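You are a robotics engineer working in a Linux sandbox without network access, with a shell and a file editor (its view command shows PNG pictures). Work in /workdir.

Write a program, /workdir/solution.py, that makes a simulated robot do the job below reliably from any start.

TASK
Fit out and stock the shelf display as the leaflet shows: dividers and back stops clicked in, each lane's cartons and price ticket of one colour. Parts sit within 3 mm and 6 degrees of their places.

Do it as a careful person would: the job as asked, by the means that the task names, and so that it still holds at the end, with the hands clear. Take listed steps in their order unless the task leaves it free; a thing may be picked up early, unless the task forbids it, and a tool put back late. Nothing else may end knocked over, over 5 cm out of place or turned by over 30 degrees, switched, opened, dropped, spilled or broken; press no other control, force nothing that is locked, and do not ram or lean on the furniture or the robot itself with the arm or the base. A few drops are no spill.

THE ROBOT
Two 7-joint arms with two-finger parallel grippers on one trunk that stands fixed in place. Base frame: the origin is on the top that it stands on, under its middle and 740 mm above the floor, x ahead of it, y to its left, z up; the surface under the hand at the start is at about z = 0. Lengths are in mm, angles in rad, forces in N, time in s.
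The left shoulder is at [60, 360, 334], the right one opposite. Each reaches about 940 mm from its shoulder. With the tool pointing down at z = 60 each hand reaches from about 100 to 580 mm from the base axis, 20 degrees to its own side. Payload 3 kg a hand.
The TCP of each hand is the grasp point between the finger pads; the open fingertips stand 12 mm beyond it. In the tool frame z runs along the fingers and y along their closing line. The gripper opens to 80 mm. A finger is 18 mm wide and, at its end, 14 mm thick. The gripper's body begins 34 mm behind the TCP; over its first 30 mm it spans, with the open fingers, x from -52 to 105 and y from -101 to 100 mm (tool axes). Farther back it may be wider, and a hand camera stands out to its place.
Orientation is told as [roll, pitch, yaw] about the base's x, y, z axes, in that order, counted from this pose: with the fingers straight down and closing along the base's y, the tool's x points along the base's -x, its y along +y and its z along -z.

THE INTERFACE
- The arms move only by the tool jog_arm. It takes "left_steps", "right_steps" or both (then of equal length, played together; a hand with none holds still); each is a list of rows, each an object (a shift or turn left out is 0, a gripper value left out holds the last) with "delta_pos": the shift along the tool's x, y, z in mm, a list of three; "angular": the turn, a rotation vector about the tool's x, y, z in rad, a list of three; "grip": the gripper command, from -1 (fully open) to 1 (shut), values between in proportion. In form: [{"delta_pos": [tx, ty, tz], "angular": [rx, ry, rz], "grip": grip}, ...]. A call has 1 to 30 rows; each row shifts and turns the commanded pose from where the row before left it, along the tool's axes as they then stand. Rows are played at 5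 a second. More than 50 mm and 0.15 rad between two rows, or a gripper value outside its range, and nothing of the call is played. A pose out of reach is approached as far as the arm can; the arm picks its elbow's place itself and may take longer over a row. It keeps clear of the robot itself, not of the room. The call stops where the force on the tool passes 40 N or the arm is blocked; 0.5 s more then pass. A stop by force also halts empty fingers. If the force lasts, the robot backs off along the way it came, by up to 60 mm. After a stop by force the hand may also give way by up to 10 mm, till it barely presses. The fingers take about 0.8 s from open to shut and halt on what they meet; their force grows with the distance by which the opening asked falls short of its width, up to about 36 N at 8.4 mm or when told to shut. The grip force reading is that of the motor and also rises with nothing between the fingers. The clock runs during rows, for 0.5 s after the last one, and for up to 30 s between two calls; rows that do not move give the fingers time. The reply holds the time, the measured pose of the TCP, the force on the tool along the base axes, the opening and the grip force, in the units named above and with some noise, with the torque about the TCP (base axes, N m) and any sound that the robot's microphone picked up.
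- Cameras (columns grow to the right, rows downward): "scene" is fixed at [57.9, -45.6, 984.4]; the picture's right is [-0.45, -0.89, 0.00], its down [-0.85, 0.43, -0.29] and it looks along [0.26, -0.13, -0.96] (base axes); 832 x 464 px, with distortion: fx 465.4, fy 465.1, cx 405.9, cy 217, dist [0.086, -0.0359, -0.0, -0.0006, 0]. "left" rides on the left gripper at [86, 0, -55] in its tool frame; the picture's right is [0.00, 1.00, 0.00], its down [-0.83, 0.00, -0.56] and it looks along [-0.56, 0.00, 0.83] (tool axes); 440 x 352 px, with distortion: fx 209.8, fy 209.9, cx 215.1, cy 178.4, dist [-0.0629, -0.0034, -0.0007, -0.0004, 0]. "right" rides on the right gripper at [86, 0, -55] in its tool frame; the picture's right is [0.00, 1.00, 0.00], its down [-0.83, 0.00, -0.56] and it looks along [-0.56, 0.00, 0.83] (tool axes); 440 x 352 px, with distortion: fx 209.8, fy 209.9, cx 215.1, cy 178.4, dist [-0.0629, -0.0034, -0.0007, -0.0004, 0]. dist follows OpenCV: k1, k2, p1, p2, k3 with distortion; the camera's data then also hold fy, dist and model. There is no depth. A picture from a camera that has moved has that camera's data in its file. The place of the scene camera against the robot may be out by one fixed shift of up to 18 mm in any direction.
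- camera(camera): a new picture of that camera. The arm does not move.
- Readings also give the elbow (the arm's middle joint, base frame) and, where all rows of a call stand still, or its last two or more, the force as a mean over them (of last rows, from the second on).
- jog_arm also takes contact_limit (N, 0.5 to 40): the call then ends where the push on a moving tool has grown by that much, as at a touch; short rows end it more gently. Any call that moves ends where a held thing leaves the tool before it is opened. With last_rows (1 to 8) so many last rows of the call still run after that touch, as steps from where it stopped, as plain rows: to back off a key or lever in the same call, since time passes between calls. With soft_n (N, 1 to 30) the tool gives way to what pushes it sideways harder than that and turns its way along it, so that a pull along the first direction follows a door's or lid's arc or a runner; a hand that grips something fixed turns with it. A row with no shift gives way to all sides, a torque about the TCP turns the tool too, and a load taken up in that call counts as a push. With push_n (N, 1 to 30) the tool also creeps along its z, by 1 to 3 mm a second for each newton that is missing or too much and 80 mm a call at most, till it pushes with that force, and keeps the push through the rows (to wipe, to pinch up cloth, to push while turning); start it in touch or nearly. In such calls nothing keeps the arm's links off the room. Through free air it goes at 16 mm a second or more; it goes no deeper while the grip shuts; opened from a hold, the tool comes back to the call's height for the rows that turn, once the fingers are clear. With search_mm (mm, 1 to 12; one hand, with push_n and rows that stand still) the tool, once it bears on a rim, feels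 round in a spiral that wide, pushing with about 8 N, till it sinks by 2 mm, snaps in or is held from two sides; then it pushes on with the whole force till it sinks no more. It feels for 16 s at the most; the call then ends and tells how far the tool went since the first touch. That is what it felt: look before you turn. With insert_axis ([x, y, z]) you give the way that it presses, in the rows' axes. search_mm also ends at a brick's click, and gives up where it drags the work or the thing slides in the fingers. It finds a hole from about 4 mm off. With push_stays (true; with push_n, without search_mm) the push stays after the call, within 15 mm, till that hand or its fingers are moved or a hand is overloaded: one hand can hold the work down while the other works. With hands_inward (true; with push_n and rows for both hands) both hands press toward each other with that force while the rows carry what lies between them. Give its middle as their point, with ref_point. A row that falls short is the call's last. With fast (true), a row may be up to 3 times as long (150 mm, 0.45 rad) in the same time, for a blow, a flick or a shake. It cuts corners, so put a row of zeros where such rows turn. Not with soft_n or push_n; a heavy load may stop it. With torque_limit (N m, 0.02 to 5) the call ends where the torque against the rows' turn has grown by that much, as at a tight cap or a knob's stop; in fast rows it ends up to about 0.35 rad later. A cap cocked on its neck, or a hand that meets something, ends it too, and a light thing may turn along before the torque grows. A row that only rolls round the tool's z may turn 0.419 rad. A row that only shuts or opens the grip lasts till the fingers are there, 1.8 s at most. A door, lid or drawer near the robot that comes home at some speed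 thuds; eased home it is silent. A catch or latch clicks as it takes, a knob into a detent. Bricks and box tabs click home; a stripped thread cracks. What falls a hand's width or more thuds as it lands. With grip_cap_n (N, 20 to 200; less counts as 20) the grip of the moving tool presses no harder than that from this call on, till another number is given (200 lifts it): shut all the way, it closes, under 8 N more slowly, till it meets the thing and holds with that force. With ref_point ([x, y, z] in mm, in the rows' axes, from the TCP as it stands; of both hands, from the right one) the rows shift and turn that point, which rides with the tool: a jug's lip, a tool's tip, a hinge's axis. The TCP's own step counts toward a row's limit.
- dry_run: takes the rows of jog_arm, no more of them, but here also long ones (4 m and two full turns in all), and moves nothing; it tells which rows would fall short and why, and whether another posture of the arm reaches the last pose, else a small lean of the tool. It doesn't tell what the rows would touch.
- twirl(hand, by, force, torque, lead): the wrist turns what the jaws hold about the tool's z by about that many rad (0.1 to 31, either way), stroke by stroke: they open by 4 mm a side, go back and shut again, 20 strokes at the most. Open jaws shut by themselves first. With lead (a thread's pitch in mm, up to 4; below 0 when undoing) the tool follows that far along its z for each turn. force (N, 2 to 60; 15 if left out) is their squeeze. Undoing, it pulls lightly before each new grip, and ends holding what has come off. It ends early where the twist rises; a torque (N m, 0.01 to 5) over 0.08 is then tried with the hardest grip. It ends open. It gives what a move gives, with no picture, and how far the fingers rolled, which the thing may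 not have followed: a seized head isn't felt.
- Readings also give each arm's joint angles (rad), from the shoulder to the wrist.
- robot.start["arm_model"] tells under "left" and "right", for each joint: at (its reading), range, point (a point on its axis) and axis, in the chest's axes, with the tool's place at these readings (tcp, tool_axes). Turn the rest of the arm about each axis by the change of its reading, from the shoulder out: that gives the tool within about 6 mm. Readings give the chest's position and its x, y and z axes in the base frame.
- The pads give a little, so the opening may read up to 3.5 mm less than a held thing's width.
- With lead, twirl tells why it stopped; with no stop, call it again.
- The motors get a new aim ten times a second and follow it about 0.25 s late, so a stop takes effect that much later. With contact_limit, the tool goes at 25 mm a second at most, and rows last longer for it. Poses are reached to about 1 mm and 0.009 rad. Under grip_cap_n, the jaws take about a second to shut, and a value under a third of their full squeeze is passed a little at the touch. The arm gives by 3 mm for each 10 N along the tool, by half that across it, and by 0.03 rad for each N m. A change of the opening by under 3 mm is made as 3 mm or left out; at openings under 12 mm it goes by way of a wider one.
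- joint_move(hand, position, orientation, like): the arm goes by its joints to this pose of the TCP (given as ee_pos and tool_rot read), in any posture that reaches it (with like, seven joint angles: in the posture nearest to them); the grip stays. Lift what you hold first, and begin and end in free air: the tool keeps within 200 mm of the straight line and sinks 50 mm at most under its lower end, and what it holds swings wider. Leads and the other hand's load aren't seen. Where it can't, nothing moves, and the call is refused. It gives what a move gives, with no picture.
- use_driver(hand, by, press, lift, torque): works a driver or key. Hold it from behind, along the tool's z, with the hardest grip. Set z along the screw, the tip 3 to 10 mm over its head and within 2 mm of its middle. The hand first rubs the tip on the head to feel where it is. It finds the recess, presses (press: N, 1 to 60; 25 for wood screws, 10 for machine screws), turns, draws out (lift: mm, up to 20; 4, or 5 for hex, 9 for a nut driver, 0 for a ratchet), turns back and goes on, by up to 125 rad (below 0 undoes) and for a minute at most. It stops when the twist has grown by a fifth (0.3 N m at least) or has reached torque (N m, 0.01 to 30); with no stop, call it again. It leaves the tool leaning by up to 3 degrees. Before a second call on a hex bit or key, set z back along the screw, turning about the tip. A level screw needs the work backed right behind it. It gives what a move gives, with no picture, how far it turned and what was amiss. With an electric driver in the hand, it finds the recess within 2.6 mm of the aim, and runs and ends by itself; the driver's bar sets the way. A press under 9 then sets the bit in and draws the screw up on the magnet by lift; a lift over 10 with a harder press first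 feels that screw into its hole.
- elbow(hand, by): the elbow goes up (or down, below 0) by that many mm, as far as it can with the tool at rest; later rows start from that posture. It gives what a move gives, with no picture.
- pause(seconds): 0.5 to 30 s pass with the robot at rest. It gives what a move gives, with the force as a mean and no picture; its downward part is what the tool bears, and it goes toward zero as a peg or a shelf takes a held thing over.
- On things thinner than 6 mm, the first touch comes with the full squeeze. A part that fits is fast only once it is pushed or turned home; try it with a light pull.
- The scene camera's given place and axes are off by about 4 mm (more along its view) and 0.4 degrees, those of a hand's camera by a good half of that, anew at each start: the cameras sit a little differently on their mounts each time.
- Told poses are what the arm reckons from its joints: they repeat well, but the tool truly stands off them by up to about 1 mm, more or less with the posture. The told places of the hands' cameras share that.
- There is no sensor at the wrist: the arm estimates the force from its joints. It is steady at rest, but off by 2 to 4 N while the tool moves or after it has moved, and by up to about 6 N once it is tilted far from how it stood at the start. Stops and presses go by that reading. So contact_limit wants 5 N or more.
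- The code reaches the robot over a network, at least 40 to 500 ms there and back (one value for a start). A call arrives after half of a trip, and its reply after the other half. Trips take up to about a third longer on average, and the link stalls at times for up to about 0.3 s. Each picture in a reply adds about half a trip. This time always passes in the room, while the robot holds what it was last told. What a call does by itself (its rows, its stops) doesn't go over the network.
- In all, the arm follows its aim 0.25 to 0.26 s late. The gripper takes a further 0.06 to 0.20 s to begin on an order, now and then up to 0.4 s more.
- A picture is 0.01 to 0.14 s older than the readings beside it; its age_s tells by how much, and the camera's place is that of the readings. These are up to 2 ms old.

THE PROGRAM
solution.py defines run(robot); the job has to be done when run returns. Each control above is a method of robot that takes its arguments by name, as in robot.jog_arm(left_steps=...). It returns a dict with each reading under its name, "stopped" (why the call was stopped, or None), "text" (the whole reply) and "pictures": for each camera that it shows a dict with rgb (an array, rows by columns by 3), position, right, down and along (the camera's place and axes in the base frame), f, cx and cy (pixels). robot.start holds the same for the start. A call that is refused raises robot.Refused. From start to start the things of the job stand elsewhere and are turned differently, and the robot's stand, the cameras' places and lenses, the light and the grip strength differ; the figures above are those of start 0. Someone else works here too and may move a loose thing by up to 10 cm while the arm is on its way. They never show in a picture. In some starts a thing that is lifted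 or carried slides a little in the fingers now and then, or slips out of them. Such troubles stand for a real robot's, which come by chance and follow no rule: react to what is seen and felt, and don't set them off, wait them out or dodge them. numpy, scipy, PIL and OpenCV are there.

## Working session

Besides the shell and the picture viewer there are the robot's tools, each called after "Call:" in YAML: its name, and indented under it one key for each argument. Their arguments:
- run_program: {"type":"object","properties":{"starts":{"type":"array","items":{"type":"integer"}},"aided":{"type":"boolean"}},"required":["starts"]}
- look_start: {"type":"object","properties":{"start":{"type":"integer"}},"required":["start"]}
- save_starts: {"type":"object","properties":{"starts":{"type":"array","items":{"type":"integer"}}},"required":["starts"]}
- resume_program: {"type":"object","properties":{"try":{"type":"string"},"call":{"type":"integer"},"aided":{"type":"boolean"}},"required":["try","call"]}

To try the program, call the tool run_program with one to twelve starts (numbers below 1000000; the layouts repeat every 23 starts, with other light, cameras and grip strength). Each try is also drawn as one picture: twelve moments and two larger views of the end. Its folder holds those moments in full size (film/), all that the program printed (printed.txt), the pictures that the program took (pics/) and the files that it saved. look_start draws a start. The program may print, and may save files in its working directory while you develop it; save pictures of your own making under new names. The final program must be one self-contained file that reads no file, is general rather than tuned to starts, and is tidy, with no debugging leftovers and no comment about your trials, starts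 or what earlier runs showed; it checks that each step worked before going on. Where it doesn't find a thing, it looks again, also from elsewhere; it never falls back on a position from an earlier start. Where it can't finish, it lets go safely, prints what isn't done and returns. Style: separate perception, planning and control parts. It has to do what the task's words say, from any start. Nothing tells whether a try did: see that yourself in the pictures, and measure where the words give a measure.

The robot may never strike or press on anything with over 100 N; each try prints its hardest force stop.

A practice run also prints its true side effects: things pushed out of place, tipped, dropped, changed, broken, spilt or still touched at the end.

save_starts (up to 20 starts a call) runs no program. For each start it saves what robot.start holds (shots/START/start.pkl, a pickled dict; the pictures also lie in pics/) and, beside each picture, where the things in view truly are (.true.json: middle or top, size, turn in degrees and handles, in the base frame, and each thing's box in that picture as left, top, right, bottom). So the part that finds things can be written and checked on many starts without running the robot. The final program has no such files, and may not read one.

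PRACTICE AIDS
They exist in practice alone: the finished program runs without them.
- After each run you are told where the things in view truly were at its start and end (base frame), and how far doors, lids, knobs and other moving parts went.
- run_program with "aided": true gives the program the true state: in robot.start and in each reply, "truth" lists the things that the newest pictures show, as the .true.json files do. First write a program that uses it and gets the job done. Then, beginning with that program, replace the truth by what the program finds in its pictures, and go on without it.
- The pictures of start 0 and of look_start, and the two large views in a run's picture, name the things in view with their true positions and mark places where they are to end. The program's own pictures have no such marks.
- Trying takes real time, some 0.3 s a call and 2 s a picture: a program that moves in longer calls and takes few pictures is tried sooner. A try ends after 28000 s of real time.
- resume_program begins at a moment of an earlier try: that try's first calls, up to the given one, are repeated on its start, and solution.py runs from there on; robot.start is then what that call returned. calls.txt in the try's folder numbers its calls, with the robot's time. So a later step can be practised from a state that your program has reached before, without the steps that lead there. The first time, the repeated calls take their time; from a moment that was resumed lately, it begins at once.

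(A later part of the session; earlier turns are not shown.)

View /tmp/v.png

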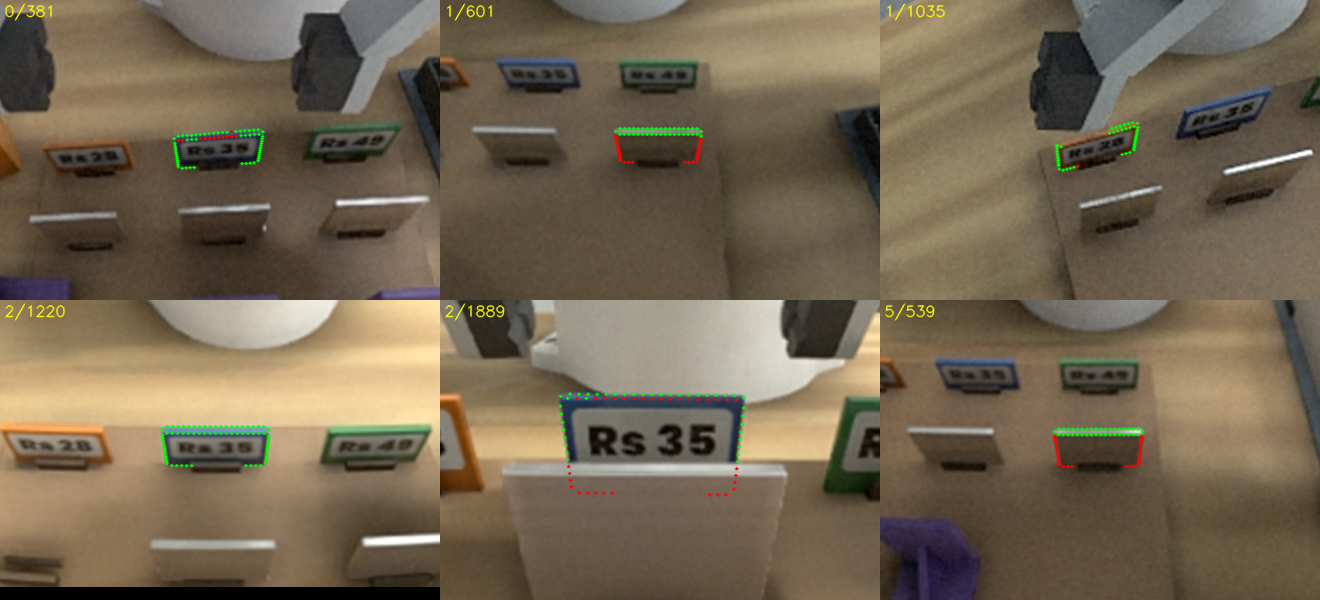

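```bash
cd /workdir; python3 - <<'E'
import re
p='src/d_models.py'; s=open(p).read()
s=s.replace('''        self.edges = {colour: (outline or self._block)(colour) for colour in colours}
''','''        self.edges = {colour: (outline or self._block)(colour) for colour in colours}
        self.skin = self.boxes.skin(4.0 if max(size) < 100 else 8.0)
''')
s=s.replace('''        x, y, z = self.size / (2, 2, 1)
        return Edges.prism([(-y, 0), (y, 0), (y, z), (-y, z)], x, colour, 2.5 if x < 50 else 5)
''','''        x, y, z = self.size / (2, 2, 1) - BLEED * (self.size[1] > 10)
        return Edges.prism([(-y, 0), (y, 0), (y, z), (-y, z)], x, colour, 2.5 if x < 50 else 5)
''')
s=s.replace('''HALF_TURN = pose(turn=rot_z(np.pi))
''','''HALF_TURN = pose(turn=rot_z(np.pi))
BLEED = 0.3  # how far a bright background eats into a dark block's outline
''')
s=s.replace('''QUARTER = np.pi / 2
''','''def fence_outline(colour):
    """A fence is half clear and shows mostly by its top, whose ends therefore count for more."""
    ends = [Edges.line((x, -1.5, 38), (x, 1.5, 38), Z, x * X, colour, 0.5, True, 0.6) for x in (-22, 22)]
    return Edges.joined([Edges.prism([(-1.5, 0), (1.5, 0), (1.5, 38), (-1.5, 38)], 22, colour), *ends])


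QUARTER = np.pi / 2
''')
s=s.replace('''FENCE = Kind("fence", (44, 3, 38), 10, ("white",), sides=(rot_x(QUARTER),))''','''FENCE = Kind("fence", (44, 3, 38), 10, ("white",), outline=fence_outline, sides=(rot_x(QUARTER),))''')
open(p,'w').write(s)
p='src/a_geometry.py'; s=open(p).read()
s=s.replace('''    def distance(self, points):
        """Signed''','''    def skin(self, step):
        """Points spread over the boxes' faces, and for each its outward normal times the area that it stands for."""
        points, areas = [], []
        for middle, half, axes in zip(self.middle, self.half, self.axes):
            counts = np.ceil(2 * half / step)
            ticks = [((np.arange(n) + 0.5) * 2 / n - 1) * h for n, h in zip(counts, half)]
            for k, side in itertools.product(range(3), (-1, 1)):
                face = grid_of(*ticks[:k], [side * half[k]], *ticks[k + 1:])
                points.append(middle + face @ axes.T)
                areas.append(np.tile(side * axes[:, k] * 4 * half.prod() / half[k] / len(face), (len(face), 1)))
        return np.vstack(points), np.vstack(areas)

    def distance(self, points):
        """Signed''')
open(p,'w').write(s)
E
cat > /tmp/a.py <<'E'
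exec(open('/workdir/dev/load.py').read())
def evidence(views,kind,colour,where,others):
    points,areas=apply(where,kind.skin[0]),kind.skin[1]@where[:3,:3].T
    tot=ab=area=0.
    for v in views:
        ray=v.eye-points; w=np.maximum((areas*ray).sum(1),0)*v.focal[0]**2/np.linalg.norm(ray,axis=1)**3
        k=w>0; k[k]=v.shows(points[k],others+kind.boxes.at(where))
        if k.any():
            if not hasattr(v,'vv'): v.vv={}
            if colour not in v.vv: v.vv[colour]=colour_votes(v,colour)+1
            vote=sampled(v.vv[colour].astype(np.float32),v.pixels(points[k]))-1
            tot+=vote@w[k]; ab+=np.abs(vote)@w[k]; area+=w[k].sum()
    return tot/max(ab,.5*area,1),area
rng=np.random.default_rng(0); out=[]
for st in [int(a) for a in sys.argv[1:]]:
    R=Run((21,st)); C=[c for c in R.by if c>min(R.st) and c<1300]
    for c in rng.permutation(C)[:110]:
        v=R.view(c); W=R.place(c); tag=R.by[c]['tag']
        for p in W.parts:
            if p.name==tag or p.kind is FENCE and not is_upright(p.pose): continue
            if not v.shows(apply(p.pose,p.edges.point[::5])).any(): continue
            for k in range(2):
                g=p.pose if k==0 else moved(p.pose,np.array([*(rot_z(rng.random()*7)@X*rng.uniform(25,100)),0,0,rng.normal()*.2]))
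                O=W.things([p])
                if k and (p.kind.boxes.at(shifted(g,9*Z)).gap(O)<0): continue
                f=fit(p.edges,p.kind.boxes,g,[v],(4,4,8/p.kind.size[:2].max()),others=O)
                e,a=evidence([v],p.kind,p.colour,f.pose,O)
                out.append((st,c,p.kind.name,p.colour,bool(p.seat),k,f.match,f.seen,e,a,np.linalg.norm(p.middle()-v.eye),apart(g,f.pose)[0],p.middle()))
pickle.dump(out,open(f'/tmp/ev{sys.argv[1]}.pkl','wb'))
E
export OMP_NUM_THREADS=1; (python3 /tmp/a.py 0 1 & python3 /tmp/a.py 2 5; wait); cat > /tmp/b.py <<'E'
import pickle,numpy as np
np.set_printoptions(precision=2,suppress=True,linewidth=170)
O=pickle.load(open('/tmp/ev0.pkl','rb'))+pickle.load(open('/tmp/ev2.pkl','rb'))
for kind in sorted({o[2] for o in O}):
  for seat in (False,True):
    for k in (0,1):
        A=np.array([o[6:12] for o in O if o[2]==kind and o[4]==seat and o[5]==k and o[7]>=30 and o[10]<450]).reshape(-1,6)
        q=[0,2,10,50] if k==0 else [50,90,98,100]
        if len(A): print(f'{kind:10s}',int(seat),'true ' if k==0 else 'false',f'{len(A):4d}','match',np.percentile(A[:,0],q),'vote',np.percentile(A[:,2],q),'shift',np.percentile(A[:,5],[50,90,98]) if k==0 else '')
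E
python3 /tmp/b.py
```

```text
back stop  0 true   243 match [0.01 0.26 0.49 0.61] vote [-0.5  -0.16  0.97  1.  ] shift [0.6  1.41 2.13]
back stop  0 false  173 match [0.05 0.15 0.22 0.37] vote [-0.93 -0.24  0.31  1.  ] shift 
back stop  1 true   182 match [0.   0.13 0.38 0.56] vote [-0.5  -0.45  0.66  0.95] shift [0.9  1.88 3.76]
back stop  1 false   31 match [0.04 0.16 0.21 0.22] vote [-1.   -0.21  0.06  0.06] shift 
carton     0 true   512 match [0.   0.27 0.54 0.72] vote [-0.65 -0.1   0.77  0.96] shift [0.57 1.6  2.76]
carton     0 false  362 match [0.05 0.21 0.42 0.68] vote [-0.73  0.25  0.87  1.  ] shift 
carton     1 true   294 match [0.1  0.33 0.47 0.64] vote [-0.5   0.31  0.68  0.89] shift [1.56 3.42 4.07]
carton     1 false   59 match [0.07 0.18 0.38 0.53] vote [-0.93  0.06  0.46  0.91] shift 
divider    0 true   120 match [0.01 0.01 0.2  0.67] vote [-0.67 -0.5  -0.36  0.93] shift [0.93 2.23 3.47]
divider    0 false   88 match [0.11 0.25 0.4  0.51] vote [-0.64  0.76  0.98  1.  ] shift 
divider    1 true   401 match [0.16 0.42 0.59 0.78] vote [-0.42 -0.26  0.22  0.92] shift [0.7  1.44 2.57]
divider    1 false   86 match [0.06 0.17 0.25 0.29] vote [-0.97 -0.07  0.49  0.97] shift 
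fence      0 true   141 match [0.16 0.17 0.23 0.47] vote [-0.9  -0.86 -0.79  0.55] shift [0.87 2.84 3.96]
fence      0 false  123 match [0.08 0.28 0.36 0.47] vote [-1.    0.98  1.    1.  ] shift 
fence      1 true     1 match [0.85 0.85 0.85 0.85] vote [0.26 0.26 0.26 0.26] shift [0.5 0.5 0.5]
header     0 true   117 match [0.35 0.44 0.57 0.7 ] vote [-0.54 -0.23  0.88  0.97] shift [0.75 1.83 2.24]
header     0 false  104 match [0.09 0.21 0.29 0.37] vote [-0.62  0.38  0.65  0.74] shift 
header     1 true    39 match [0.29 0.43 0.53 0.72] vote [-0.36 -0.26  0.    0.86] shift [0.83 3.48 3.74]
header     1 false    6 match [0.08 0.13 0.14 0.14] vote [-0.34  0.48  0.57  0.59] shift 
ticket     0 true   286 match [0.12 0.44 0.56 0.72] vote [-0.5  -0.3  -0.14  0.37] shift [1.16 2.63 3.45]
ticket     0 false  240 match [0.06 0.24 0.29 0.4 ] vote [-1.   -0.72 -0.27  0.  ] shift 
ticket     1 true    40 match [0.39 0.44 0.48 0.63] vote [-0.87 -0.84 -0.74  0.12] shift [1.26 2.9  3.28]
ticket     1 false   22 match [0.04 0.3  0.4  0.46] vote [-1.   -0.61 -0.5  -0.5 ] shift 
```

```bash
cd /workdir; for s in 0 1 2 5; do grep -h "^refused" runs/021_start$s/printed.txt | sed -E 's/^refused [0-9]+ //' | sed -E 's/ +/ /g' | sort | uniq -c | sort -rn | head -6 | cut -c1-290; echo; done
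```

```text
      3 joint_move it found no way there; nothing moved [ 0. -0.9 0. 2. 0. 1.2 0. ]
      2 joint_move it found no way there; nothing moved [-0. -0.9 0. 2. 0. 1.2 0. ]

      2 joint_move it found no way there; nothing moved [-0.2 -0.3 0.1 2.5 1.4 -0.1 -1.5]
      2 joint_move it found no way there; nothing moved [ 0. -0.9 0. 2. 0. 1.2 0. ]
      2 joint_move it found no way there; nothing moved [ 0. -0.9 0. 2. 0. 1.2 -0. ]
      1 joint_move it found no way there; nothing moved [-0.1 -0.3 0.1 2.1 0.6 0.4 -2.4]
      1 joint_move it found no way there; nothing moved [ 0. -0.9 0. 2. -0. 1.2 0. ]
      1 joint_move it found no way there; nothing moved [ 0. -0.9 0. 2. -0. 1.2 -0. ]

      5 joint_move it found no way there; nothing moved [ 0. -0.9 0. 2. 0. 1.2 0. ]
      2 joint_move it found no way there; nothing moved [-1.5 -1.3 0.9 2.9 -1.2 0.4 -2.6]
      2 joint_move it found no way there; nothing moved [-1.4 -1.1 1. 2.9 -0.8 0.7 -2.4]
      1 joint_move it found no way there; nothing moved [-1.6 -1.3 0.9 2.9 -1.5 0.2 -2.6]
      1 joint_move it found no way there; nothing moved [-1.4 -1.1 0.9 2.9 -1.1 0.5 -2.4]
      1 joint_move it found no way there; nothing moved [-0.9 0.2 2. 2.1 -0.5 1.3 -2.8]

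      1 joint_move it found no way there; nothing moved [ 0. -0.9 0. 2. 0. 1.2 0. ]
      1 joint_move it found no way there; nothing moved [ 0. -0.9 -0. 2. 0. 1.2 0. ]
```

```bash
cd /workdir; cat > dev/heldset.py <<'E'
# collects (kind,colour,initial held pose,[views],truth) from traced runs -> /tmp/held.pkl
exec(open('/workdir/dev/load.py').read())
import re
TN={'divider':'divider','back stop':'stop','fence':'fence','carton':'carton','ticket':'ticket','header':'header'}
def heldcases(run):
    R=Run(run); L={n:r for n,k,a,r in log(run)}; cur=None; out=[]
    for l in R.trace:
        m=re.match(r'\s*(\d+)\s+\S+\s+(.*)',l)
        if not m: continue
        c,t=int(m[1]),m[2]
        if t.startswith('CARRY'):
            q=re.match(r'CARRY (.*?) \[\s*(\S+)\s+(\S+)',t); W=R.place(c); cur=None
            if 'HANDOVER' in t: continue
            ps=[p for p in W.parts if p.name==q[1]]
            if ps: cur=dict(p=min(ps,key=lambda p:np.linalg.norm(p.pose[:2,3]-(float(q[2]),float(q[3])))),W=W,pre=[],held=[],run=run); out.append(cur)
        elif cur is None: continue
        elif re.match(r'locate[35] ',t) and 'shut' not in cur: cur['pre'].append(c)
        elif t.startswith('shut') and 'shut' not in cur: cur['shut']=L[c]
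        elif t.startswith('held'): cur['held'].append(c)
    res=[]
    for k in out:
        if 'shut' not in k or not k['held']: continue
        p=k['p']; V=[R.view(c) for c in k['pre']]; h=V[0].hand
        f=Watch(k['W']).locate(p,V,4.0); T=toolof(k['shut'],h); held=inverse(T)@f.pose
        g=min(GRASPS[p.kind],key=lambda g:apart(g.tool,inverse(held))[0]+50*apart(g.tool,inverse(held))[1])
        res.append((run,p.kind.name,p.colour,squared(held,g),g.width,k['held'][:2]))
    return res
if __name__=='__main__':
    pickle.dump(sum((heldcases((int(sys.argv[1]),int(s))) for s in sys.argv[2:]),[]),open('/tmp/held.pkl','wb'))
E
export OMP_NUM_THREADS=1; python3 dev/heldset.py 21 0 1 2 5
cat > /tmp/a.py <<'E'
exec(open('/workdir/dev/load.py').read())
TN={'divider':'divider','back stop':'stop','fence':'fence','carton':'carton','ticket':'ticket','header':'header'}
def meth(name,p,held,v):
    x,y,z=v.tool[:3,:3].T; w=v.tool@held; piv=v.tool[:3,3]
    down=unit(-Z+y*y[2]); ray=apply(w,p.kind.middle)-v.eye; perp=unit(np.cross(y,ray))
    small=[[0,0,0,*y],[*y,0,0,0],[0,0,0,*x],[0,0,0,*z]]
    F=lambda d,g,dd,a:fit(p.edges,p.kind.boxes,g,[v],(dd,a,.8,.012,.012),np.array([[*d,0,0,0]]+small),pivot=piv)
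    if name=='none': return Fit(w,0,0)
    if name=='perp': return F(perp,w,1.5,.02)
    if name=='down': return F(down,w,2,.02)
    if name=='across': return F(np.cross(y,down),w,2,.02)
    if name=='far': return max((F(down,shifted(w,s*down),4,.1) for s in (3,10,17)),key=lambda f:f.match)
    if name=='free': return fit(p.edges,p.kind.boxes,w,[v],(1.5,1,.02,.8,.012,.012),np.array([[*x,0,0,0],[*z,0,0,0]]+small),pivot=piv)
Rs={}; res={}
for run,kn,col,held,w,calls in pickle.load(open('/tmp/held.pkl','rb')):
    R=Rs.setdefault(run,None) or Run(run); Rs[run]=R; p=Part(KINDS[kn],col,held)
    v=R.view(calls[0]); T=[t for t in v.truth if TN[kn] in t['name']]
    m=apply(v.tool@held,p.kind.middle); t=min(T,key=lambda t:np.linalg.norm(t['centre']-m),default=None)
    F={n:meth(n,p,held,v) for n in('none','perp','down','across','free','far')}
    sl=(F['far'].pose[2,3]-F['none'].pose[2,3])
    if abs(sl)>1.8: print('far',run,calls[0],kn,w,'slide %.1f'%-sl,{n:round(float(f.match),2) for n,f in F.items() if n in('perp','down','far')},None if t is None else (v.tool[:3,:3].T@(t['centre']-m)).round(1))
    if t is None or np.linalg.norm(t['centre']-m)>3: continue
    for n,f in F.items(): res.setdefault((kn,w),{}).setdefault(n,[]).append(v.tool[:3,:3].T@(apply(f.pose,p.kind.middle)-t['centre']))
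for k,d in res.items():
    print(k,len(d['none']),' | '.join(f"{n} {np.mean(e,0)[[0,2]].round(1)}±{np.std(e,0)[0]:.1f}" for n,e in d.items() if n!='far'))
E
python3 /tmp/a.py
```

```text
far (21, 1) 927 carton 50 slide 5.6 {'perp': 0.57, 'down': 0.56, 'far': 0.61} [-0.5 -0.4  0.3]
far (21, 2) 685 carton 34 slide 2.4 {'perp': 0.44, 'down': 0.54, 'far': 0.63} [1.1 0.4 2.2]
far (21, 2) 728 carton 34 slide 6.4 {'perp': 0.36, 'down': 0.41, 'far': 0.74} [0.  1.4 6.8]
far (21, 2) 771 carton 50 slide 5.8 {'perp': 0.59, 'down': 0.57, 'far': 0.56} [ 0.2 -0.2  0.1]
far (21, 2) 1581 header 4 slide 2.7 {'perp': 0.84, 'down': 0.86, 'far': 0.88} [ 0.4 -0.1  0.1]
far (21, 5) 104 divider 7 slide 2.1 {'perp': 0.64, 'down': 0.64, 'far': 0.67} [ -39.7 -255.3  159.2]
far (21, 5) 586 carton 50 slide 12.1 {'perp': 0.32, 'down': 0.34, 'far': 0.7} [-0.3  0.6 12.4]
far (21, 5) 1195 header 4 slide 2.6 {'perp': 0.79, 'down': 0.79, 'far': 0.82} [-0.1 -0.2  0.4]
('divider', 7) 9 none [-0.8  0.1]±0.7 | perp [-0.7  0.1]±0.6 | down [-0.7 -0.1]±0.7 | across [-0.6  0.1]±0.6 | free [-0.6 -0. ]±0.6
('carton', 50) 18 none [-0.4 -0. ]±0.6 | perp [-0.6 -0.2]±0.6 | down [-0.5 -0.2]±0.6 | across [-0.8 -0.1]±0.7 | free [-1.   0.2]±0.7
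('carton', 34) 9 none [-0.5 -0.3]±0.5 | perp [-0.5 -0.2]±0.4 | down [-0.5 -0. ]±0.5 | across [-0.8 -0.2]±0.6 | free [-0.8  0.1]±0.5
('ticket', 48) 3 none [ 0.2 -0.1]±0.4 | perp [ 0.1 -0.2]±0.2 | down [-0.1  0. ]±0.5 | across [-0.1  0. ]±0.2 | free [-0.2  0. ]±0.1
('header', 4) 4 none [-0.5 -0.1]±0.4 | perp [-0.5 -0.1]±0.4 | down [-0.6  0.1]±0.4 | across [-0.6 -0.1]±0.4 | free [-0.6 -0. ]±0.4
('fence', 3) 1 none [ 0.  -0.1]±0.0 | perp [0.1 0. ]±0.0 | down [-0.1  0.1]±0.0 | across [ 0.  -0.1]±0.0 | free [-0.3 -0. ]±0.0
```

```bash
cd /workdir; python3 - <<'E'
p='src/c_edges.py'; s=open(p).read()
s=s.replace('''    def share_at(self, colour, points):
''','''    def votes(self, colour):
        """For each pixel: 1 for the colour and for print within it, -1 for the bench, little for the rest."""
        if colour not in self._votes:
            share, wood = cv2.morphologyEx(self.share(colour), cv2.MORPH_CLOSE, np.ones((5, 5))), self.share("wood")
            outlines, _ = cv2.findContours((share > 0.5).astype(np.uint8), cv2.RETR_EXTERNAL, cv2.CHAIN_APPROX_SIMPLE)
            share = np.maximum(share, cv2.drawContours(np.zeros_like(share), outlines, -1, 1.0, -1) * (1 - wood))
            self._votes[colour] = share - (1 - share) * (0.25 + 0.75 * wood)
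        return self._votes[colour] * np.isinf(self.depth)

    def share_at(self, colour, points):
''')
s=s.replace('self._tints, self._shares = None, {}','self._tints, self._shares, self._votes = None, {}, {}')
s=s.replace('''    return np.maximum(found, 0).reshape(pixels.shape[:-1] + image.shape[2:])''','''    return found.reshape(pixels.shape[:-1] + image.shape[2:])''')
s=s.replace('log = np.log(profile + 12)','log = np.log(np.maximum(profile, 0) + 12)')
open(p,'w').write(s)

p='src/e_finding.py'; s=open(p).read()
a=s.index('def colour_votes'); b=s.index('def sightings')
s=s[:a]+s[b:]
s=s.replace('def sightings(view','def rough_poses(view').replace('colour_votes(view, colour), [], 400','view.votes(colour), [], 400')
a=s.index('def agreement'); b=s.index('def holder_model')
s=s[:a]+'''def agreement(views, kind, colour, where, others):
    """How well the pictures' colours bear out a part at a pose: from -1 to 1."""
    points, areas = apply(where, kind.skin[0]), kind.skin[1] @ where[:3, :3].T
    total = weight = 0.0
    for view in views:
        rays = view.eye - points
        sizes = (areas * rays).sum(1) / np.linalg.norm(rays, axis=1) ** 3
        seen = sizes > 0
        seen[seen] = view.shows(points[seen], others + kind.boxes.at(where))
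        if seen.any():
            votes = sampled(view.votes(colour), view.pixels(points[seen]))
            total, weight = total + votes @ sizes[seen], weight + np.maximum(np.abs(votes), 0.4) @ sizes[seen]
    return total / max(weight, 1e-3)


def find_loose(views, kind, colour, rests, floor_at, others):
    """Scores and poses of the parts of one kind and colour that the pictures show, the surest first."""
    rough = [entry for view in views for entry in rough_poses(view, kind, colour, rests, floor_at)]
    rated = []
    for _, guess in distinct(rough, kind, 9, 0.3)[:24]:
        if agreement(views, kind, colour, guess, others) > 0.2:
            found = fit(kind.edges[colour], kind.boxes, guess, views, (8, 8, 8 / kind.size[:2].max()), others=others)
            rated.append((found.match * agreement(views, kind, colour, found.pose, others), found.pose))
    kept = []
    for score, where in sorted(rated, key=lambda entry: -entry[0]):
        if kind.boxes.at(where).gap(Boxes.joined(kind.boxes.at(other) for _, other in kept)) > -2:
            kept.append((score, where))
    return kept


'''+s[b:]
open(p,'w').write(s)
E
cat > src/e_zwatch.py <<'E'


# =============================================================================
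# PERCEPTION: keeping up with what moves
# =============================================================================

ENOUGH_EDGES = 30
FOUND = 0.15  # the least score of a part that is found anew
NEIGHBOURHOOD = 190.0
FREE_STANDING = [(STOP, "purple")] + [(CARTON, colour) for colour in LANE_COLOURS]


@dataclass
class Sighting(Fit):
    """A part's fit, and how well the colours bear it out; that is 0 for pale parts."""
    tint: float

    def is_above(self, match):
        return self.seen >= ENOUGH_EDGES and self.match >= match

    def is_below(self, match):
        return self.seen >= ENOUGH_EDGES and self.match < match

    def is_gone(self):
        return self.is_below(0.25) and self.tint <= 0


class Watch:
    """Keeps what is known of the workplace in step with new pictures. `load` is the boxes of a part in a hand."""

    def __init__(self, place):
        self.place = place

    def locate(self, part, views, doubt, load=Boxes(), free=False):
        """Fits a part near its known pose; one that does not stand squarely, or is `free`, may also tilt."""
        kind, where, others = part.kind, part.pose, self.place.things([part]) + load
        doubts = (doubt, doubt, 2 * doubt / kind.size[:2].max(), min(doubt, 4.0), *[min(doubt / 35, 0.12)] * 2)
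        count = 6 if free or where[2, 2] < 0.99999 else 3
        for _ in range(4 if count == 6 else 1):
            found = fit(part.edges, kind.boxes, where, views, doubts[:count], ALL_MOVES[:count], others)
            where, is_steady = found.pose, not differ(kind, where, found.pose, 1.0, 0.03)
            if is_steady:
                break
        tint = 0.0 if part.colour == "white" else agreement(views, kind, part.colour, where, others)
        return Sighting(where if free else self._settled(kind, where), found.match, found.seen, tint)

    def _settled(self, kind, where):
        """The pose in which the part rests squarely on what is under it, if that is near."""
        rest, middle = kind.rest_of(where), apply(where, kind.middle)
        square = flat_pose(0, 0, yaw_of(where @ inverse(rest)), self.place.floor_at(middle) or 0.0) @ rest
        square = shifted(square, (middle - apply(square, kind.middle)) * (1, 1, 0))
        return where if differ(kind, where, square, 1.8, 0.06) else square

    def locate_base(self, views, doubt, load=Boxes()):
        """The base's pose as these pictures give it, its height included; None if they show that it is not there."""
        others = Boxes.joined([load] + [part.boxes() for part in self.place.parts])
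        found = fit(BASE_EDGES, BASE_BOXES, self.place.base, views, (doubt, doubt, doubt / 120, 0.8), LEVEL_MOVES, others)
        if found.seen < 2 * ENOUGH_EDGES:
            return self.place.base
        if found.match < 0.3:
            return None
        self.place.move_base(found.pose)
        return found.pose

    def locate_held(self, part, held, view):
        """A part's pose in the tool's frame. One picture tells little of its distance, but it slides only downward."""
        (x, y, z), tcp, where = view.tool[:3, :3].T, view.tool[:3, 3], view.tool @ held

        def fitted(guess, direction, shift, turn):
            moves = np.array([[*direction, 0, 0, 0], [0, 0, 0, *y], [*y, 0, 0, 0], [0, 0, 0, *x], [0, 0, 0, *z]])
            return fit(part.edges, part.kind.boxes, guess, [view], (shift, turn, 0.8, 0.012, 0.012), moves, pivot=tcp)

        down = unit(y * y[2] - Z)
        still = fitted(where, unit(np.cross(y, apply(where, part.kind.middle) - view.eye)), 1.5, 0.02)
        slid = max((fitted(shifted(where, by * down), down, 4.0, 0.15) for by in (3, 10, 17)), key=lambda one: one.match)
        lead = 0.0 if differ(part.kind, where, still.pose, 1.4, 0.04) else 0.1
        return inverse(view.tool) @ (slid if slid.match > still.match + lead else still).pose

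    def locate_offered(self, part, where, view, giving):
        """The pose of a part that the other hand holds out."""
        return fit(part.edges, part.kind.boxes, where, [view], (3, 3, 0.03, 3, 0.03, 0.03), ALL_MOVES, giving).pose

    def surprises(self, view, point, load):
        """Spots near a point where a picture misses a free-standing part, or shows one where none is known."""
        place = self.place
        spots = [part.middle() for part in place.parts if (part.kind, part.colour) in FREE_STANDING and not part.seat
                 and is_near(part.middle(), point) and self.locate(part, [view], 4.0, load).is_gone()]
        rest = view.without(Boxes.joined([load] + [part.boxes() for part in place.parts]).grown(6.0))
        for _, colour in FREE_STANDING:
            patches = cv2.morphologyEx((rest.votes(colour) > 0.8).astype(np.uint8), cv2.MORPH_OPEN, np.ones((7, 7)))
            _, _, stats, centres = cv2.connectedComponentsWithStats(patches)
            for area, centre in zip(stats[1:, cv2.CC_STAT_AREA], centres[1:]):
                spot = view.at_height(centre, 30.0)
                size = area * (np.linalg.norm(spot - view.eye) / view.focal[0]) ** 2
                if size > 700 and is_near(spot, point) and place.is_open_ground(spot):
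                    spots.append(spot)
        return spots

    def update(self, views, point, load):
        """Goes by pictures from several sides of a point: finds the base and the parts there anew."""
        place = self.place
        if self.locate_base(views, 8.0, load) is None:
            where = find_base(views)
            if where is not None:
                place.move_base(where)
        sightings = {part: self.locate(part, views, 6.0, load, free=bool(part.seat))
                     for part in place.parts if is_near(part.middle(), point, 50.0)}
        for part, found in sightings.items():
            if found.is_above(0.45) and (not part.seat or differ(part.kind, part.pose, found.pose, 3.0, 0.1)):
                place.note(part, found.pose)
        doubtful = {part: found for part, found in sightings.items()
                    if found.is_gone() or found.is_below(0.45) and not part.seat and part.colour != "white"}
        unseen = [part for part in place.parts if (part.kind, part.colour) in FREE_STANDING and not part.seat
                  and not (part in sightings and sightings[part].seen >= ENOUGH_EDGES)]
        for part in self._search(views, doubtful, unseen, load):
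            if part in doubtful and doubtful[part].is_gone() and doubtful[part].is_below(0.15):
                place.lose(part)

    def _search(self, views, doubtful, unseen, load):
        """Looks for lost and doubtful parts wherever no other is known; returns those that were not found."""
        place, sought = self.place, self.place.lost + list(doubtful) + unseen
        known = Boxes.joined([load] + [part.boxes() for part in place.parts if part not in doubtful])
        views = [view.without(known.grown(3.0)) for view in views]
        for kind, colour in dict.fromkeys((part.kind, part.colour) for part in sought):
            for score, where in find_loose(views, kind, colour, kind.rests, place.floor_at, known):
                owners = [part for part in sought if (part.kind, part.colour) == (kind, colour)]
                if not owners or not place.is_open_ground(where[:3, 3]) or kind.boxes.at(where).gap(known) < -3:
                    continue
                part = min(owners, key=lambda one: misplacement(kind, one.pose, where)[0] + 500 * (one in unseen))
                to_beat = 1.3 * doubtful[part].match * doubtful[part].tint if part in doubtful else 0.0
                if score > max(to_beat, FOUND * (1 + (part in unseen))):
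                    sought.remove(part)
                    if not part.seat or differ(kind, part.pose, where, 3.0, 0.1):
                        place.note(part, where)
        return sought


def is_near(spot, point, more=0.0):
    return np.linalg.norm((spot - point)[:2]) < NEIGHBOURHOOD + more


def differ(kind, a, b, distance, angle):
    """Whether two poses of a part lie farther apart than this."""
    return bool(np.any(np.array(misplacement(kind, a, b)) > (distance, angle)))
E
python3 - <<'E'
p='/workdir/src/e_workplace.py'; s=open(p).read()
s=s.replace('''    def note_walls(self''','''    def is_open_ground(self, point):
        """Whether a part of the kit could be at this spot."""
        spot = np.array([point[0], point[1], 30.0])
        return (self.floor_at(point) is not None and point[1] < self.left() + 100
                and LEAFLET_BOXES.at(self.leaflet).distance(spot).min() > 5)

    def note_walls(self''')
open(p,'w').write(s)
E
cat > dev/alarms.py <<'E'
# replays the single-view checks of traced runs: python3 dev/alarms.py RUN START...
exec(open('/workdir/dev/load.py').read())
import re
for st in sys.argv[2:]:
    R=Run((int(sys.argv[1]),int(st))); out=[]; M={}; t0=time.time(); n=0; seen=set(); load=None
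    for l in R.trace:
        m=re.match(r'\s*(\d+)\s+\S+\s+locate([35])(F?) (.*?) \[\s*(\S+)\s+(\S+)\s*\]',l)
        if not m: continue
        c=int(m[1]); W=R.place(c); xy=np.array([float(m[5]),float(m[6])]); key=(m[2],m[3],m[4],*(xy//10))
        if key in seen or m[3]: continue
        seen.add(key); v=R.view(c); ps=[p for p in W.parts if p.name==m[4]]
        if not ps: continue
        p=min(ps,key=lambda p:np.linalg.norm(p.pose[:2,3]-xy)); w=Watch(W); f=w.locate(p,[v],float(m[2]))
        M.setdefault(p.kind.name+m[2],[]).append(f'{f.match:.2f}' if f.seen>=30 else f'n{f.seen}')
        if m[2]=='5':
            n+=1; s=w.surprises(v,p.middle(),Boxes())
            if s: out.append(f"{c}:{np.round(s)[:,:2].tolist()} lost{[q.name for q in W.lost]}")
    print(st,n,f'{time.time()-t0:.0f}s',out); print('  ','; '.join(k+' '+' '.join(sorted(v)[:3]) for k,v in M.items()))
E
export OMP_NUM_THREADS=1; python3 dev/alarms.py 21 0 1 & python3 dev/alarms.py 21 2 5; wait
```

```text
0 16 3s ["1091:[[319.0, -97.0]] lost['blue carton']"]
   divider5 0.94 0.94 0.95; divider3 0.91 0.93 0.93; ticket5 0.61 0.72 0.75; carton5 0.54 0.61 0.65; carton3 0.58 0.66 0.66; ticket3 0.66 0.71; header5 0.86; header3 0.86
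1 16 3s []
   divider5 0.95 0.96 0.96; divider3 0.93 0.93 0.95; back stop5 0.51 0.57 0.60; back stop3 0.34 0.59 0.62; fence5 0.55; carton5 0.63 0.66 0.67; carton3 0.63 0.66 0.69; ticket5 0.82; header5 0.94; header3 0.89
2 18 3s []
   divider5 0.94 0.94 0.94; divider3 0.90 0.90 0.91; back stop5 0.50 0.51 0.55; back stop3 0.47 0.51 0.54; fence5 0.82; fence3 0.59; carton5 0.57 0.65 0.72; carton3 0.55 0.65 0.70; ticket5 0.60 0.92; header5 0.87; header3 0.85; ticket3 0.52
5 18 3s []
   divider5 0.93 0.95 0.96; divider3 0.89 0.90 0.92; back stop5 0.45; back stop3 0.43; fence5 0.53; carton5 0.57 0.59 0.59; carton3 0.57 0.62 0.62; ticket5 0.61 0.70 n29; ticket3 0.34 0.63; header5 0.92; header3 0.80
```

```bash
cd /workdir; python3 - <<'E'
import re
def edit(p,*pairs):
    s=open(p).read()
    for a,b in pairs:
        assert a in s,(p,a[:70])
        s=s.replace(a,b)
    open(p,'w').write(s)
edit('src/e_zwatch.py',
('''    """Keeps what is known of the workplace in step with new pictures. `load` is the boxes of a part in a hand."""''','''    """Keeps what is known of the workplace in step with new pictures."""'''),
('doubt, load=Boxes(), free=False)','doubt, free=False)'),
('self.place.things([part]) + load','self.place.things([part])'),
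('def locate_base(self, views, doubt, load=Boxes())','def locate_base(self, views, doubt)'),
('Boxes.joined([load] + [part.boxes() for part in self.place.parts])','Boxes.joined(part.boxes() for part in self.place.parts)'),
('def surprises(self, view, point, load)','def surprises(self, view, point)'),
('[view], 4.0, load)','[view], 4.0)'),
('Boxes.joined([load] + [part.boxes() for part in place.parts])','Boxes.joined(part.boxes() for part in place.parts)'),
('def update(self, views, point, load)','def update(self, views, point)'),
('''        if self.locate_base(views, 8.0, load) is None:
            where = find_base(views)
            if where is not None:
                place.move_base(where)
''','''        if self.locate_base(views, 8.0) is None:
            where = find_base(views)
            if where is not None:
                place.move_base(where)
                place.base_home = place.base
'''),
('6.0, load, free','6.0, free'),
('doubtful, unseen, load)','doubtful, unseen)'),
('Boxes.joined([load] + [part.boxes() for part in place.parts if part not in doubtful])','Boxes.joined(part.boxes() for part in place.parts if part not in doubtful)'),
)
edit('src/e_workplace.py',
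('self.leaflet = self.lanes = self.base = self.rack = self.tray = None','self.leaflet = self.lanes = self.base = self.base_home = self.rack = self.tray = None'),
('        self.base = find_base(views)\n','        self.base = self.base_home = find_base(views)\n'),
('''    def move_base(self, where):
        """Notes a new pose of the base, and of the parts that ride on it."""
        where = flat_pose(*where[:2, 3], yaw_of(where))
        for part in self.parts:
            if part.seat or self.floor_at(part.middle()) == PLATE:
                part.pose = where @ inverse(self.base) @ part.pose
        self.base = where
''','''    def on_base(self):
        return [part for part in self.parts if part.seat or self.floor_at(part.middle()) == PLATE]

    def move_base(self, where):
        """Notes a new pose of the base, and of the parts that ride on it."""
        where = flat_pose(*where[:2, 3], yaw_of(where))
        for part in self.on_base():
            part.pose = where @ inverse(self.base) @ part.pose
        self.base = where
'''))
edit('src/g_tasks.py',
('def base_drag(place, home):','def base_drag(place):'),
('''    around = place.room()[1:] + place.without([], base=True).things()
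''','''    if crampedness(place.base) < WORTH_A_DRAG:
        return None
    around = place.room()[1:] + place.without(place.on_base(), base=True).things()
'''),
('apart(home, poses[-1])','apart(place.base_home, poses[-1])'),
('crampedness(place.base) - 15','crampedness(place.base) - WORTH_A_DRAG'),
('''            after.base = poses[-1]
''','''            after.parts = [copy.copy(part) for part in place.parts]
            after.move_base(poses[-1])
'''),
('DRAG_RADIUS = 106.0','WORTH_A_DRAG = 15.0\nDRAG_RADIUS = 106.0'))
edit('src/g_grasps.py',
('''    return (pinches(kind, X, 50, [(0, 0, z) for z in (60, 67, 71)], leans)
''','''    return (pinches(kind, X, 50, [(0, 0, 54)], leans) + pinches(kind, X, 50, [(0, 0, 61)], leans, 0.2)
            + pinches(kind, X, 50, [(0, 0, 67), (0, 0, 71)], leans, 0.6)
'''),
('for y in (-8, 8)], leans, 0.5)','for y in (-8, 8)], leans, 1.0)'),
('''[(0, 0, 62), (0, 0, 69)], leans)
''','''[(0, 0, 62)], leans, 0.2) + pinches(kind, Y, 34, [(0, 0, 69)], leans, 0.8)
'''))
edit('src/i_arms.py',
('''    def space(self''','''    def look(self, hand):
        """A picture in which a held part is blanked out."""
        return self.rig.look(hand).without(self.load().grown(1.0))

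    def space(self'''),
('''        if not self.rig.hop(hand, joints):
            if not halvings:
                raise Setback(f"a move of the {hand} arm was refused")
            self._hop(hand, (self.rig.joints(hand) + joints) / 2, halvings - 1)
            self._hop(hand, joints, halvings - 1)
''','''        """One move by the joints; if that is refused, shorter ones, and in the end rows of the tool."""
        start = self.rig.joints(hand)
        if self.rig.hop(hand, joints):
            return
        if halvings:
            self._hop(hand, (start + joints) / 2, halvings - 1)
            self._hop(hand, joints, halvings - 1)
            return
        self.rig.jog(hand, *[tool_pose(hand, q) for q in np.linspace(start, joints, 5)[1:]], step=15)
        if np.linalg.norm((self.rig.joints(hand) - joints) * JOINT_SWEEP) > 150:
            raise Setback(f"the {hand} arm does not reach a posture")
'''),
('''                self.go(hand, joints[np.argmin(cost + effort)])
                return self.rig.look(hand)
''','''                with contextlib.suppress(NoWay):
                    self.go(hand, joints[np.argmin(cost + effort)])
                    return self.look(hand)
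'''),
('raise Setback(f"the {hand} arm finds no free way")','raise NoWay(f"the {hand} arm finds no free way")'),
('raise Setback(f"the {hand} arm does not reach a posture")','raise NoWay(f"the {hand} arm does not reach a posture")'),
('''class Arms:''','''class NoWay(Setback):
    pass


class Arms:'''))
edit('src/a_geometry.py',('import copy\n','import contextlib\nimport copy\n'))
edit('src/k_handler.py',
('''NEIGHBOURHOOD = 190.0  # parts this near to the work are checked before the hand goes down
''',''),
('''        self.way_down = {}

''','''        self.way_down = {}
        self.alarms = 0

'''),
('''        part, take = carry.source.part, carry.take
        self._grip(carry.source, take, lambda views, doubt: self._locate(part, views, doubt))
''','''        part, take = carry.source.part, carry.take
        self._grip(carry.source, take, functools.partial(self._locate, part))
'''),
('''            return self._locate_base(views, doubt) @ carry.source.on_base
''','''            return self._locate_base(views[-1], doubt) @ carry.source.on_base
'''),
('self._locate_base([self.rig.look(hand)], 8.0)','self._locate_base(self.arms.look(hand), 8.0)'),
('''        self._check_left(hold.part, where, self.rig.look(hand))
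        self.withdraw()
''','''        self._check_left(hold.part, self.arms.look(hand))
        self.withdraw()
        self.alarms = 0

    def let_go(self):
        """Lowers the held part till it touches something, and lets go of it."""
        hold, start = self.arms.hold, self.rig.aim[self.arms.hold.hand]
        self.way_down[hold.hand] = [start]
        self.rig.jog(hold.hand, shifted(start, -self.arms.load().corners()[..., 2].min() * Z), step=5, contact_limit=TOUCH)
        self.rig.set_fingers(hold.hand, hold.grasp.width + 2 * TAKING_PLAY)
        self._drop_hold("had to be let go")
'''),
('''            hold.part.pose = self.rig.tool(hold.hand) @ hold.pose
            self.place.lose(hold.part)
            self.arms.hold = None
            raise Setback(f"the {hold.part.name} slipped out of the fingers", hold.part.middle())
''','''            self._drop_hold("slipped out of the fingers")

    def _drop_hold(self, why):
        hold, self.arms.hold = self.arms.hold, None
        hold.part.pose = self.rig.tool(hold.hand) @ hold.pose
        self.place.lose(hold.part)
        raise Setback(f"the {hold.part.name} {why}", hold.part.middle())
'''),
('''        found = self.watch.locate(part, views, doubt)
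        if found.match < FOUND:
            raise Setback(f"the {part.name} is not seen where it was", part.middle())
        part.pose = found.pose
        return found.pose

    def _locate_base(self, views, doubt):
        where = self.watch.locate_base(views, doubt, self.arms.load())
''','''        """A part's pose by all these pictures, if the newest still shows it there."""
        if self.watch.locate(part, views[-1:], doubt).is_below(0.28):
            raise Setback(f"the {part.name} is not seen where it was", part.middle())
        part.pose = self.watch.locate(part, views, doubt).pose
        return part.pose

    def _locate_base(self, view, doubt):
        where = self.watch.locate_base([view], doubt)
'''),
('''        def is_near(part):
            return np.linalg.norm(part.middle() - where[:3, 3]) < NEIGHBOURHOOD

        near = [part for part in self.place.parts if part.kind in (CARTON, STOP) and not part.seat and is_near(part)]
        for part in self.watch.review([view], near, self.arms.load()):
            if is_near(part):
                raise Setback(f"the {part.name} has moved", part.middle())
''','''        """Asks for a new look if something near the work has moved, but not over and over for the same step."""
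        spots = self.watch.surprises(view, where[:3, 3]) if self.alarms < 2 else []
        if spots:
            self.alarms += 1
            raise Setback("something has moved", spots[0])
'''),
('''        self._arrive(access)
        views = [self.rig.look(hand)]
        self._check_surroundings(views[0], station.where)
        goal = locate(views, 5.0) @ access.grasp.tool
''','''        part.mishaps[hand, access.grasp] += 1
        self._arrive(access)
        views = [self.arms.look(hand)]
        goal = locate(views, 5.0) @ access.grasp.tool
        self._check_surroundings(views[0], station.where)
'''),
('''        views.append(self.rig.look(hand))
        goal = locate(views, 3.0) @ access.grasp.tool
''','''        views.append(self.arms.look(hand))
        goal = locate(views, 3.0) @ access.grasp.tool
        self._check_surroundings(views[1], station.where)
'''),
('''            self.rig.set_fingers(hand, access.opening)
            part.mishaps[hand, access.grasp] += 1
            raise Setback(f"the fingers missed the {part.name}", part.middle())
''','''            self.rig.set_fingers(hand, access.opening)
            raise Setback(f"the fingers missed the {part.name}", part.middle())
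        part.mishaps[hand, access.grasp] -= 1
'''),
('''        view, where = self._look_to_leave(station, 6.0)
        self._check_surroundings(view, where)
''','''        where = self._look_to_leave(station, 6.0)
'''),
('        view, where = self._look_to_leave(station, 2.5)','        where = self._look_to_leave(station, 2.5)'),
('''        """A picture, and where it shows the held part's place; how the part is held is measured anew."""''','''        """Where a picture shows the held part's place; how the part is held is measured anew."""'''),
('''        return view, station.where if station.on_base is None else self._locate_base([view], doubt) @ station.on_base
''','''        view = view.without(self.arms.load().grown(1.0))
        where = station.where if station.on_base is None else self._locate_base(view, doubt) @ station.on_base
        self._check_surroundings(view, where)
        return where
'''),
('''    def _check_left(self, part, where, view):
        """Makes sure that a part has stayed where it was put."""
        found = self.watch.locate(part, [view], 3.0, free=True)
        if found.match < FOUND or np.any(np.array(misplacement(part.kind, where, found.pose)) > (2.5, 0.07)):
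''','''    def _check_left(self, part, view):
        """Makes sure that a part has stayed where it was put."""
        found = self.watch.locate(part, [view], 3.5)
        if found.is_below(0.25) or differ(part.kind, part.pose, found.pose, 2.6, 0.09):
'''),
)
edit('src/l_job.py',
('''        self.make_room()
        self.assemble()
''','''        self.assemble()
'''),
('''    def make_room(self):
        """Slides the base a little if it stands too near to an arm's foot."""
        home = self.place.base
        for _ in range(3):
            drag = base_drag(self.place, home)
            if drag is None or self.attempt(self.handler.drag, *drag):
                return

''',''),
('''            if self.arms.hold:
                done = self.attempt(self.handler.leave, *way_to_leave(place, self.arms.hold))
            elif not seats or setbacks >= MOST_SETBACKS:
                return
            else:
''','''            if self.arms.hold:
                way = way_to_leave(place, self.arms.hold) if self.arms.hold.tries < 10 else None
                done = self.attempt(self.handler.leave, *way) if way else self.attempt(self.handler.let_go)
            elif not seats or setbacks >= MOST_SETBACKS:
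                return
            elif self.drags < MOST_DRAGS and (drag := base_drag(place)):
                self.drags += 1
                done = self.attempt(self.handler.drag, *drag)
            else:
'''),
("MOST_SETBACKS = 10  # for each of the leaflet's steps\n","MOST_SETBACKS = 10  # for each of the leaflet's steps\nMOST_DRAGS = 4\n"),
('''for hand in HANDS]

    def run''','''for hand in HANDS]
        self.drags = 0

    def run'''),
('self.watch.update(views, point, self.arms.load())','self.watch.update(views, point)'),
)
edit('dev/trace.py',
("(doubt!=6.0 or len(v)>1 or r.match<SURE and r.seen>=ENOUGH_EDGES) and note","(doubt!=4.0 or r.is_below(.3)) and note"),
("m{r.match:.2f} n{r.seen}\",_truth(p,r.pose)))","m{r.match:.2f} n{r.seen} t{r.tint:.1f} v{len(v)}\",_truth(p,r.pose)))"),
("locate{doubt:.0f}{'F' if k.get('free') else ''}","locate{doubt:.0f}{'F' if k.get('free') else ''}"),
("_wrap(Watch,'review',after=lambda s,m,r,*a:r and note('  CHANGED',[(p.name,_P(p.pose),p in s.place.lost,_truth(p,p.pose)) for p in r]))",
 "_wrap(Watch,'update',before=lambda s,*a:{p:(p.pose,p.seat,p in s.place.lost) for p in s.place.parts+s.place.lost},after=lambda s,m,r,*a:[note('  CHANGED',p.name,_P(p.pose),'lost' if p in s.place.lost else 'unseated' if o[1] and not p.seat else '',_truth(p,p.pose)) for p,o in m.items() if (p in s.place.lost)!=o[2] or p.seat is not o[1] or differ(p.kind,p.pose,o[0],3,.1)])\n_wrap(Watch,'surprises',after=lambda s,m,r,*a:r and note('  SURPRISE',np.round(r).tolist()))"),
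("_LAST[-2:]","_LAST[1:]"),
("_LAST[:]=[f'm{r.match:.2f} n{r.seen}',*_LAST[-1:],f'm{r.match:.2f}']","_LAST[:]=[f'm{r.match:.2f} n{r.seen}',*_LAST[1:][-3:],round(float(r.match),2)]"),
("def restore(","_print=print\ndef print(*a,**k):\n    if 'file' in k: return _print(*a,**k)\n    if str(a[0]).startswith('Not done'): _LEFT.append(a[0])\n    if not isinstance(a[0],Setback): note('PRINT',*a)\n_LEFT=[]; _SB=[]\nclass _Cap(Exception): pass\ndef _att(s,*a):\n    if len(_SB)>_CAP[0]: raise _Cap()\n_CAP=[14]\n_wrap(Job,'attempt',before=_att)\ndef restore("),
("note('SETBACK',a[0]))","(note('SETBACK',a[0]),_SB.append(a[0])))"),
)
edit('dev/hook.py',
("except Exception: print(_tb.format_exc()[-900:])","except _Cap: _print('CAPPED')\n    except Exception: _print(_tb.format_exc()[-700:])"),
("print('real %.0f cpu %.0f sim %.0f calls %d pics %d'%(_tm.time()-t0,_tm.process_time()-c0,rec.last['t'],rec.n,len(rec.shots)))","_print('real %.0f cpu %.0f sim %.0f calls %d setbacks %d open %d'%(_tm.time()-t0,_tm.process_time()-c0,rec.last['t'],rec.n,len(_SB),len(_LEFT)))"))
edit('dev/load.py',("W.__dict__.update(d); W.parts=[Part(K[k],c,T) for k,c,T in d['parts']]; return W","W.__dict__.update(d); W.base_home=W.base; W.parts=[Part(K[k],c,T) for k,c,T in d['parts']]; return W"))
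edit('dev/feas.py',("base_drag(W,W.base)","base_drag(W)"))
edit('dev/dry.py',("Fit(p.pose,1.,100)","Sighting(p.pose,1.,100,1.)"),("Watch.review=","Watch.update=Watch.surprises="),("job.make_room(); ",""))
edit('dev/tr.py',("t.startswith('locate3F')","t.startswith('locate4') and ' v1' in t and float(re.search(r' m(-?[\\d.]+)',t)[1])>=0"))
edit('dev/trace.py',("(doubt!=4.0 or r.is_below(.3))","(doubt!=4.0 or r.is_gone())"))
E
export OMP_NUM_THREADS=1; python3 dev/dry.py 0 2>&1 | tail -5 | cut -c1-900 &  python3 dev/dry.py 5 2>&1 | tail -5 | cut -c1-900; wait
```

```text
divider right  58; divider left  52; divider left  52; divider left  51; back stop left  55; back stop left  52; orange carton right  55; back stop right H 99; fence left  51; fence right  51; fence left  58; orange carton left  52; blue carton right  53; green carton left  57; orange carton left  52; blue carton right  52; green carton right  53; orange ticket right  51; blue ticket right  40; green ticket left  52; header left  51; 
cpu 17.81893014907837 sim 1176.2841761545158 calls 653
divider left  63; divider left  53; divider right  67; divider right  62; back stop left  59; back stop left  57; back stop right H 83; fence left  44; fence right  51; fence right  46; fence left  51; orange carton left  52; blue carton right  52; green carton left  61; orange carton right  64; blue carton right  54; green carton left  52; orange ticket right  46; blue ticket right  43; green ticket left  50; header left  45; 
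cpu 43.64847683906555 sim 1215.5128607114975 calls 680
```

```bash
cd /workdir; dev/build.sh
```

```text
built
```

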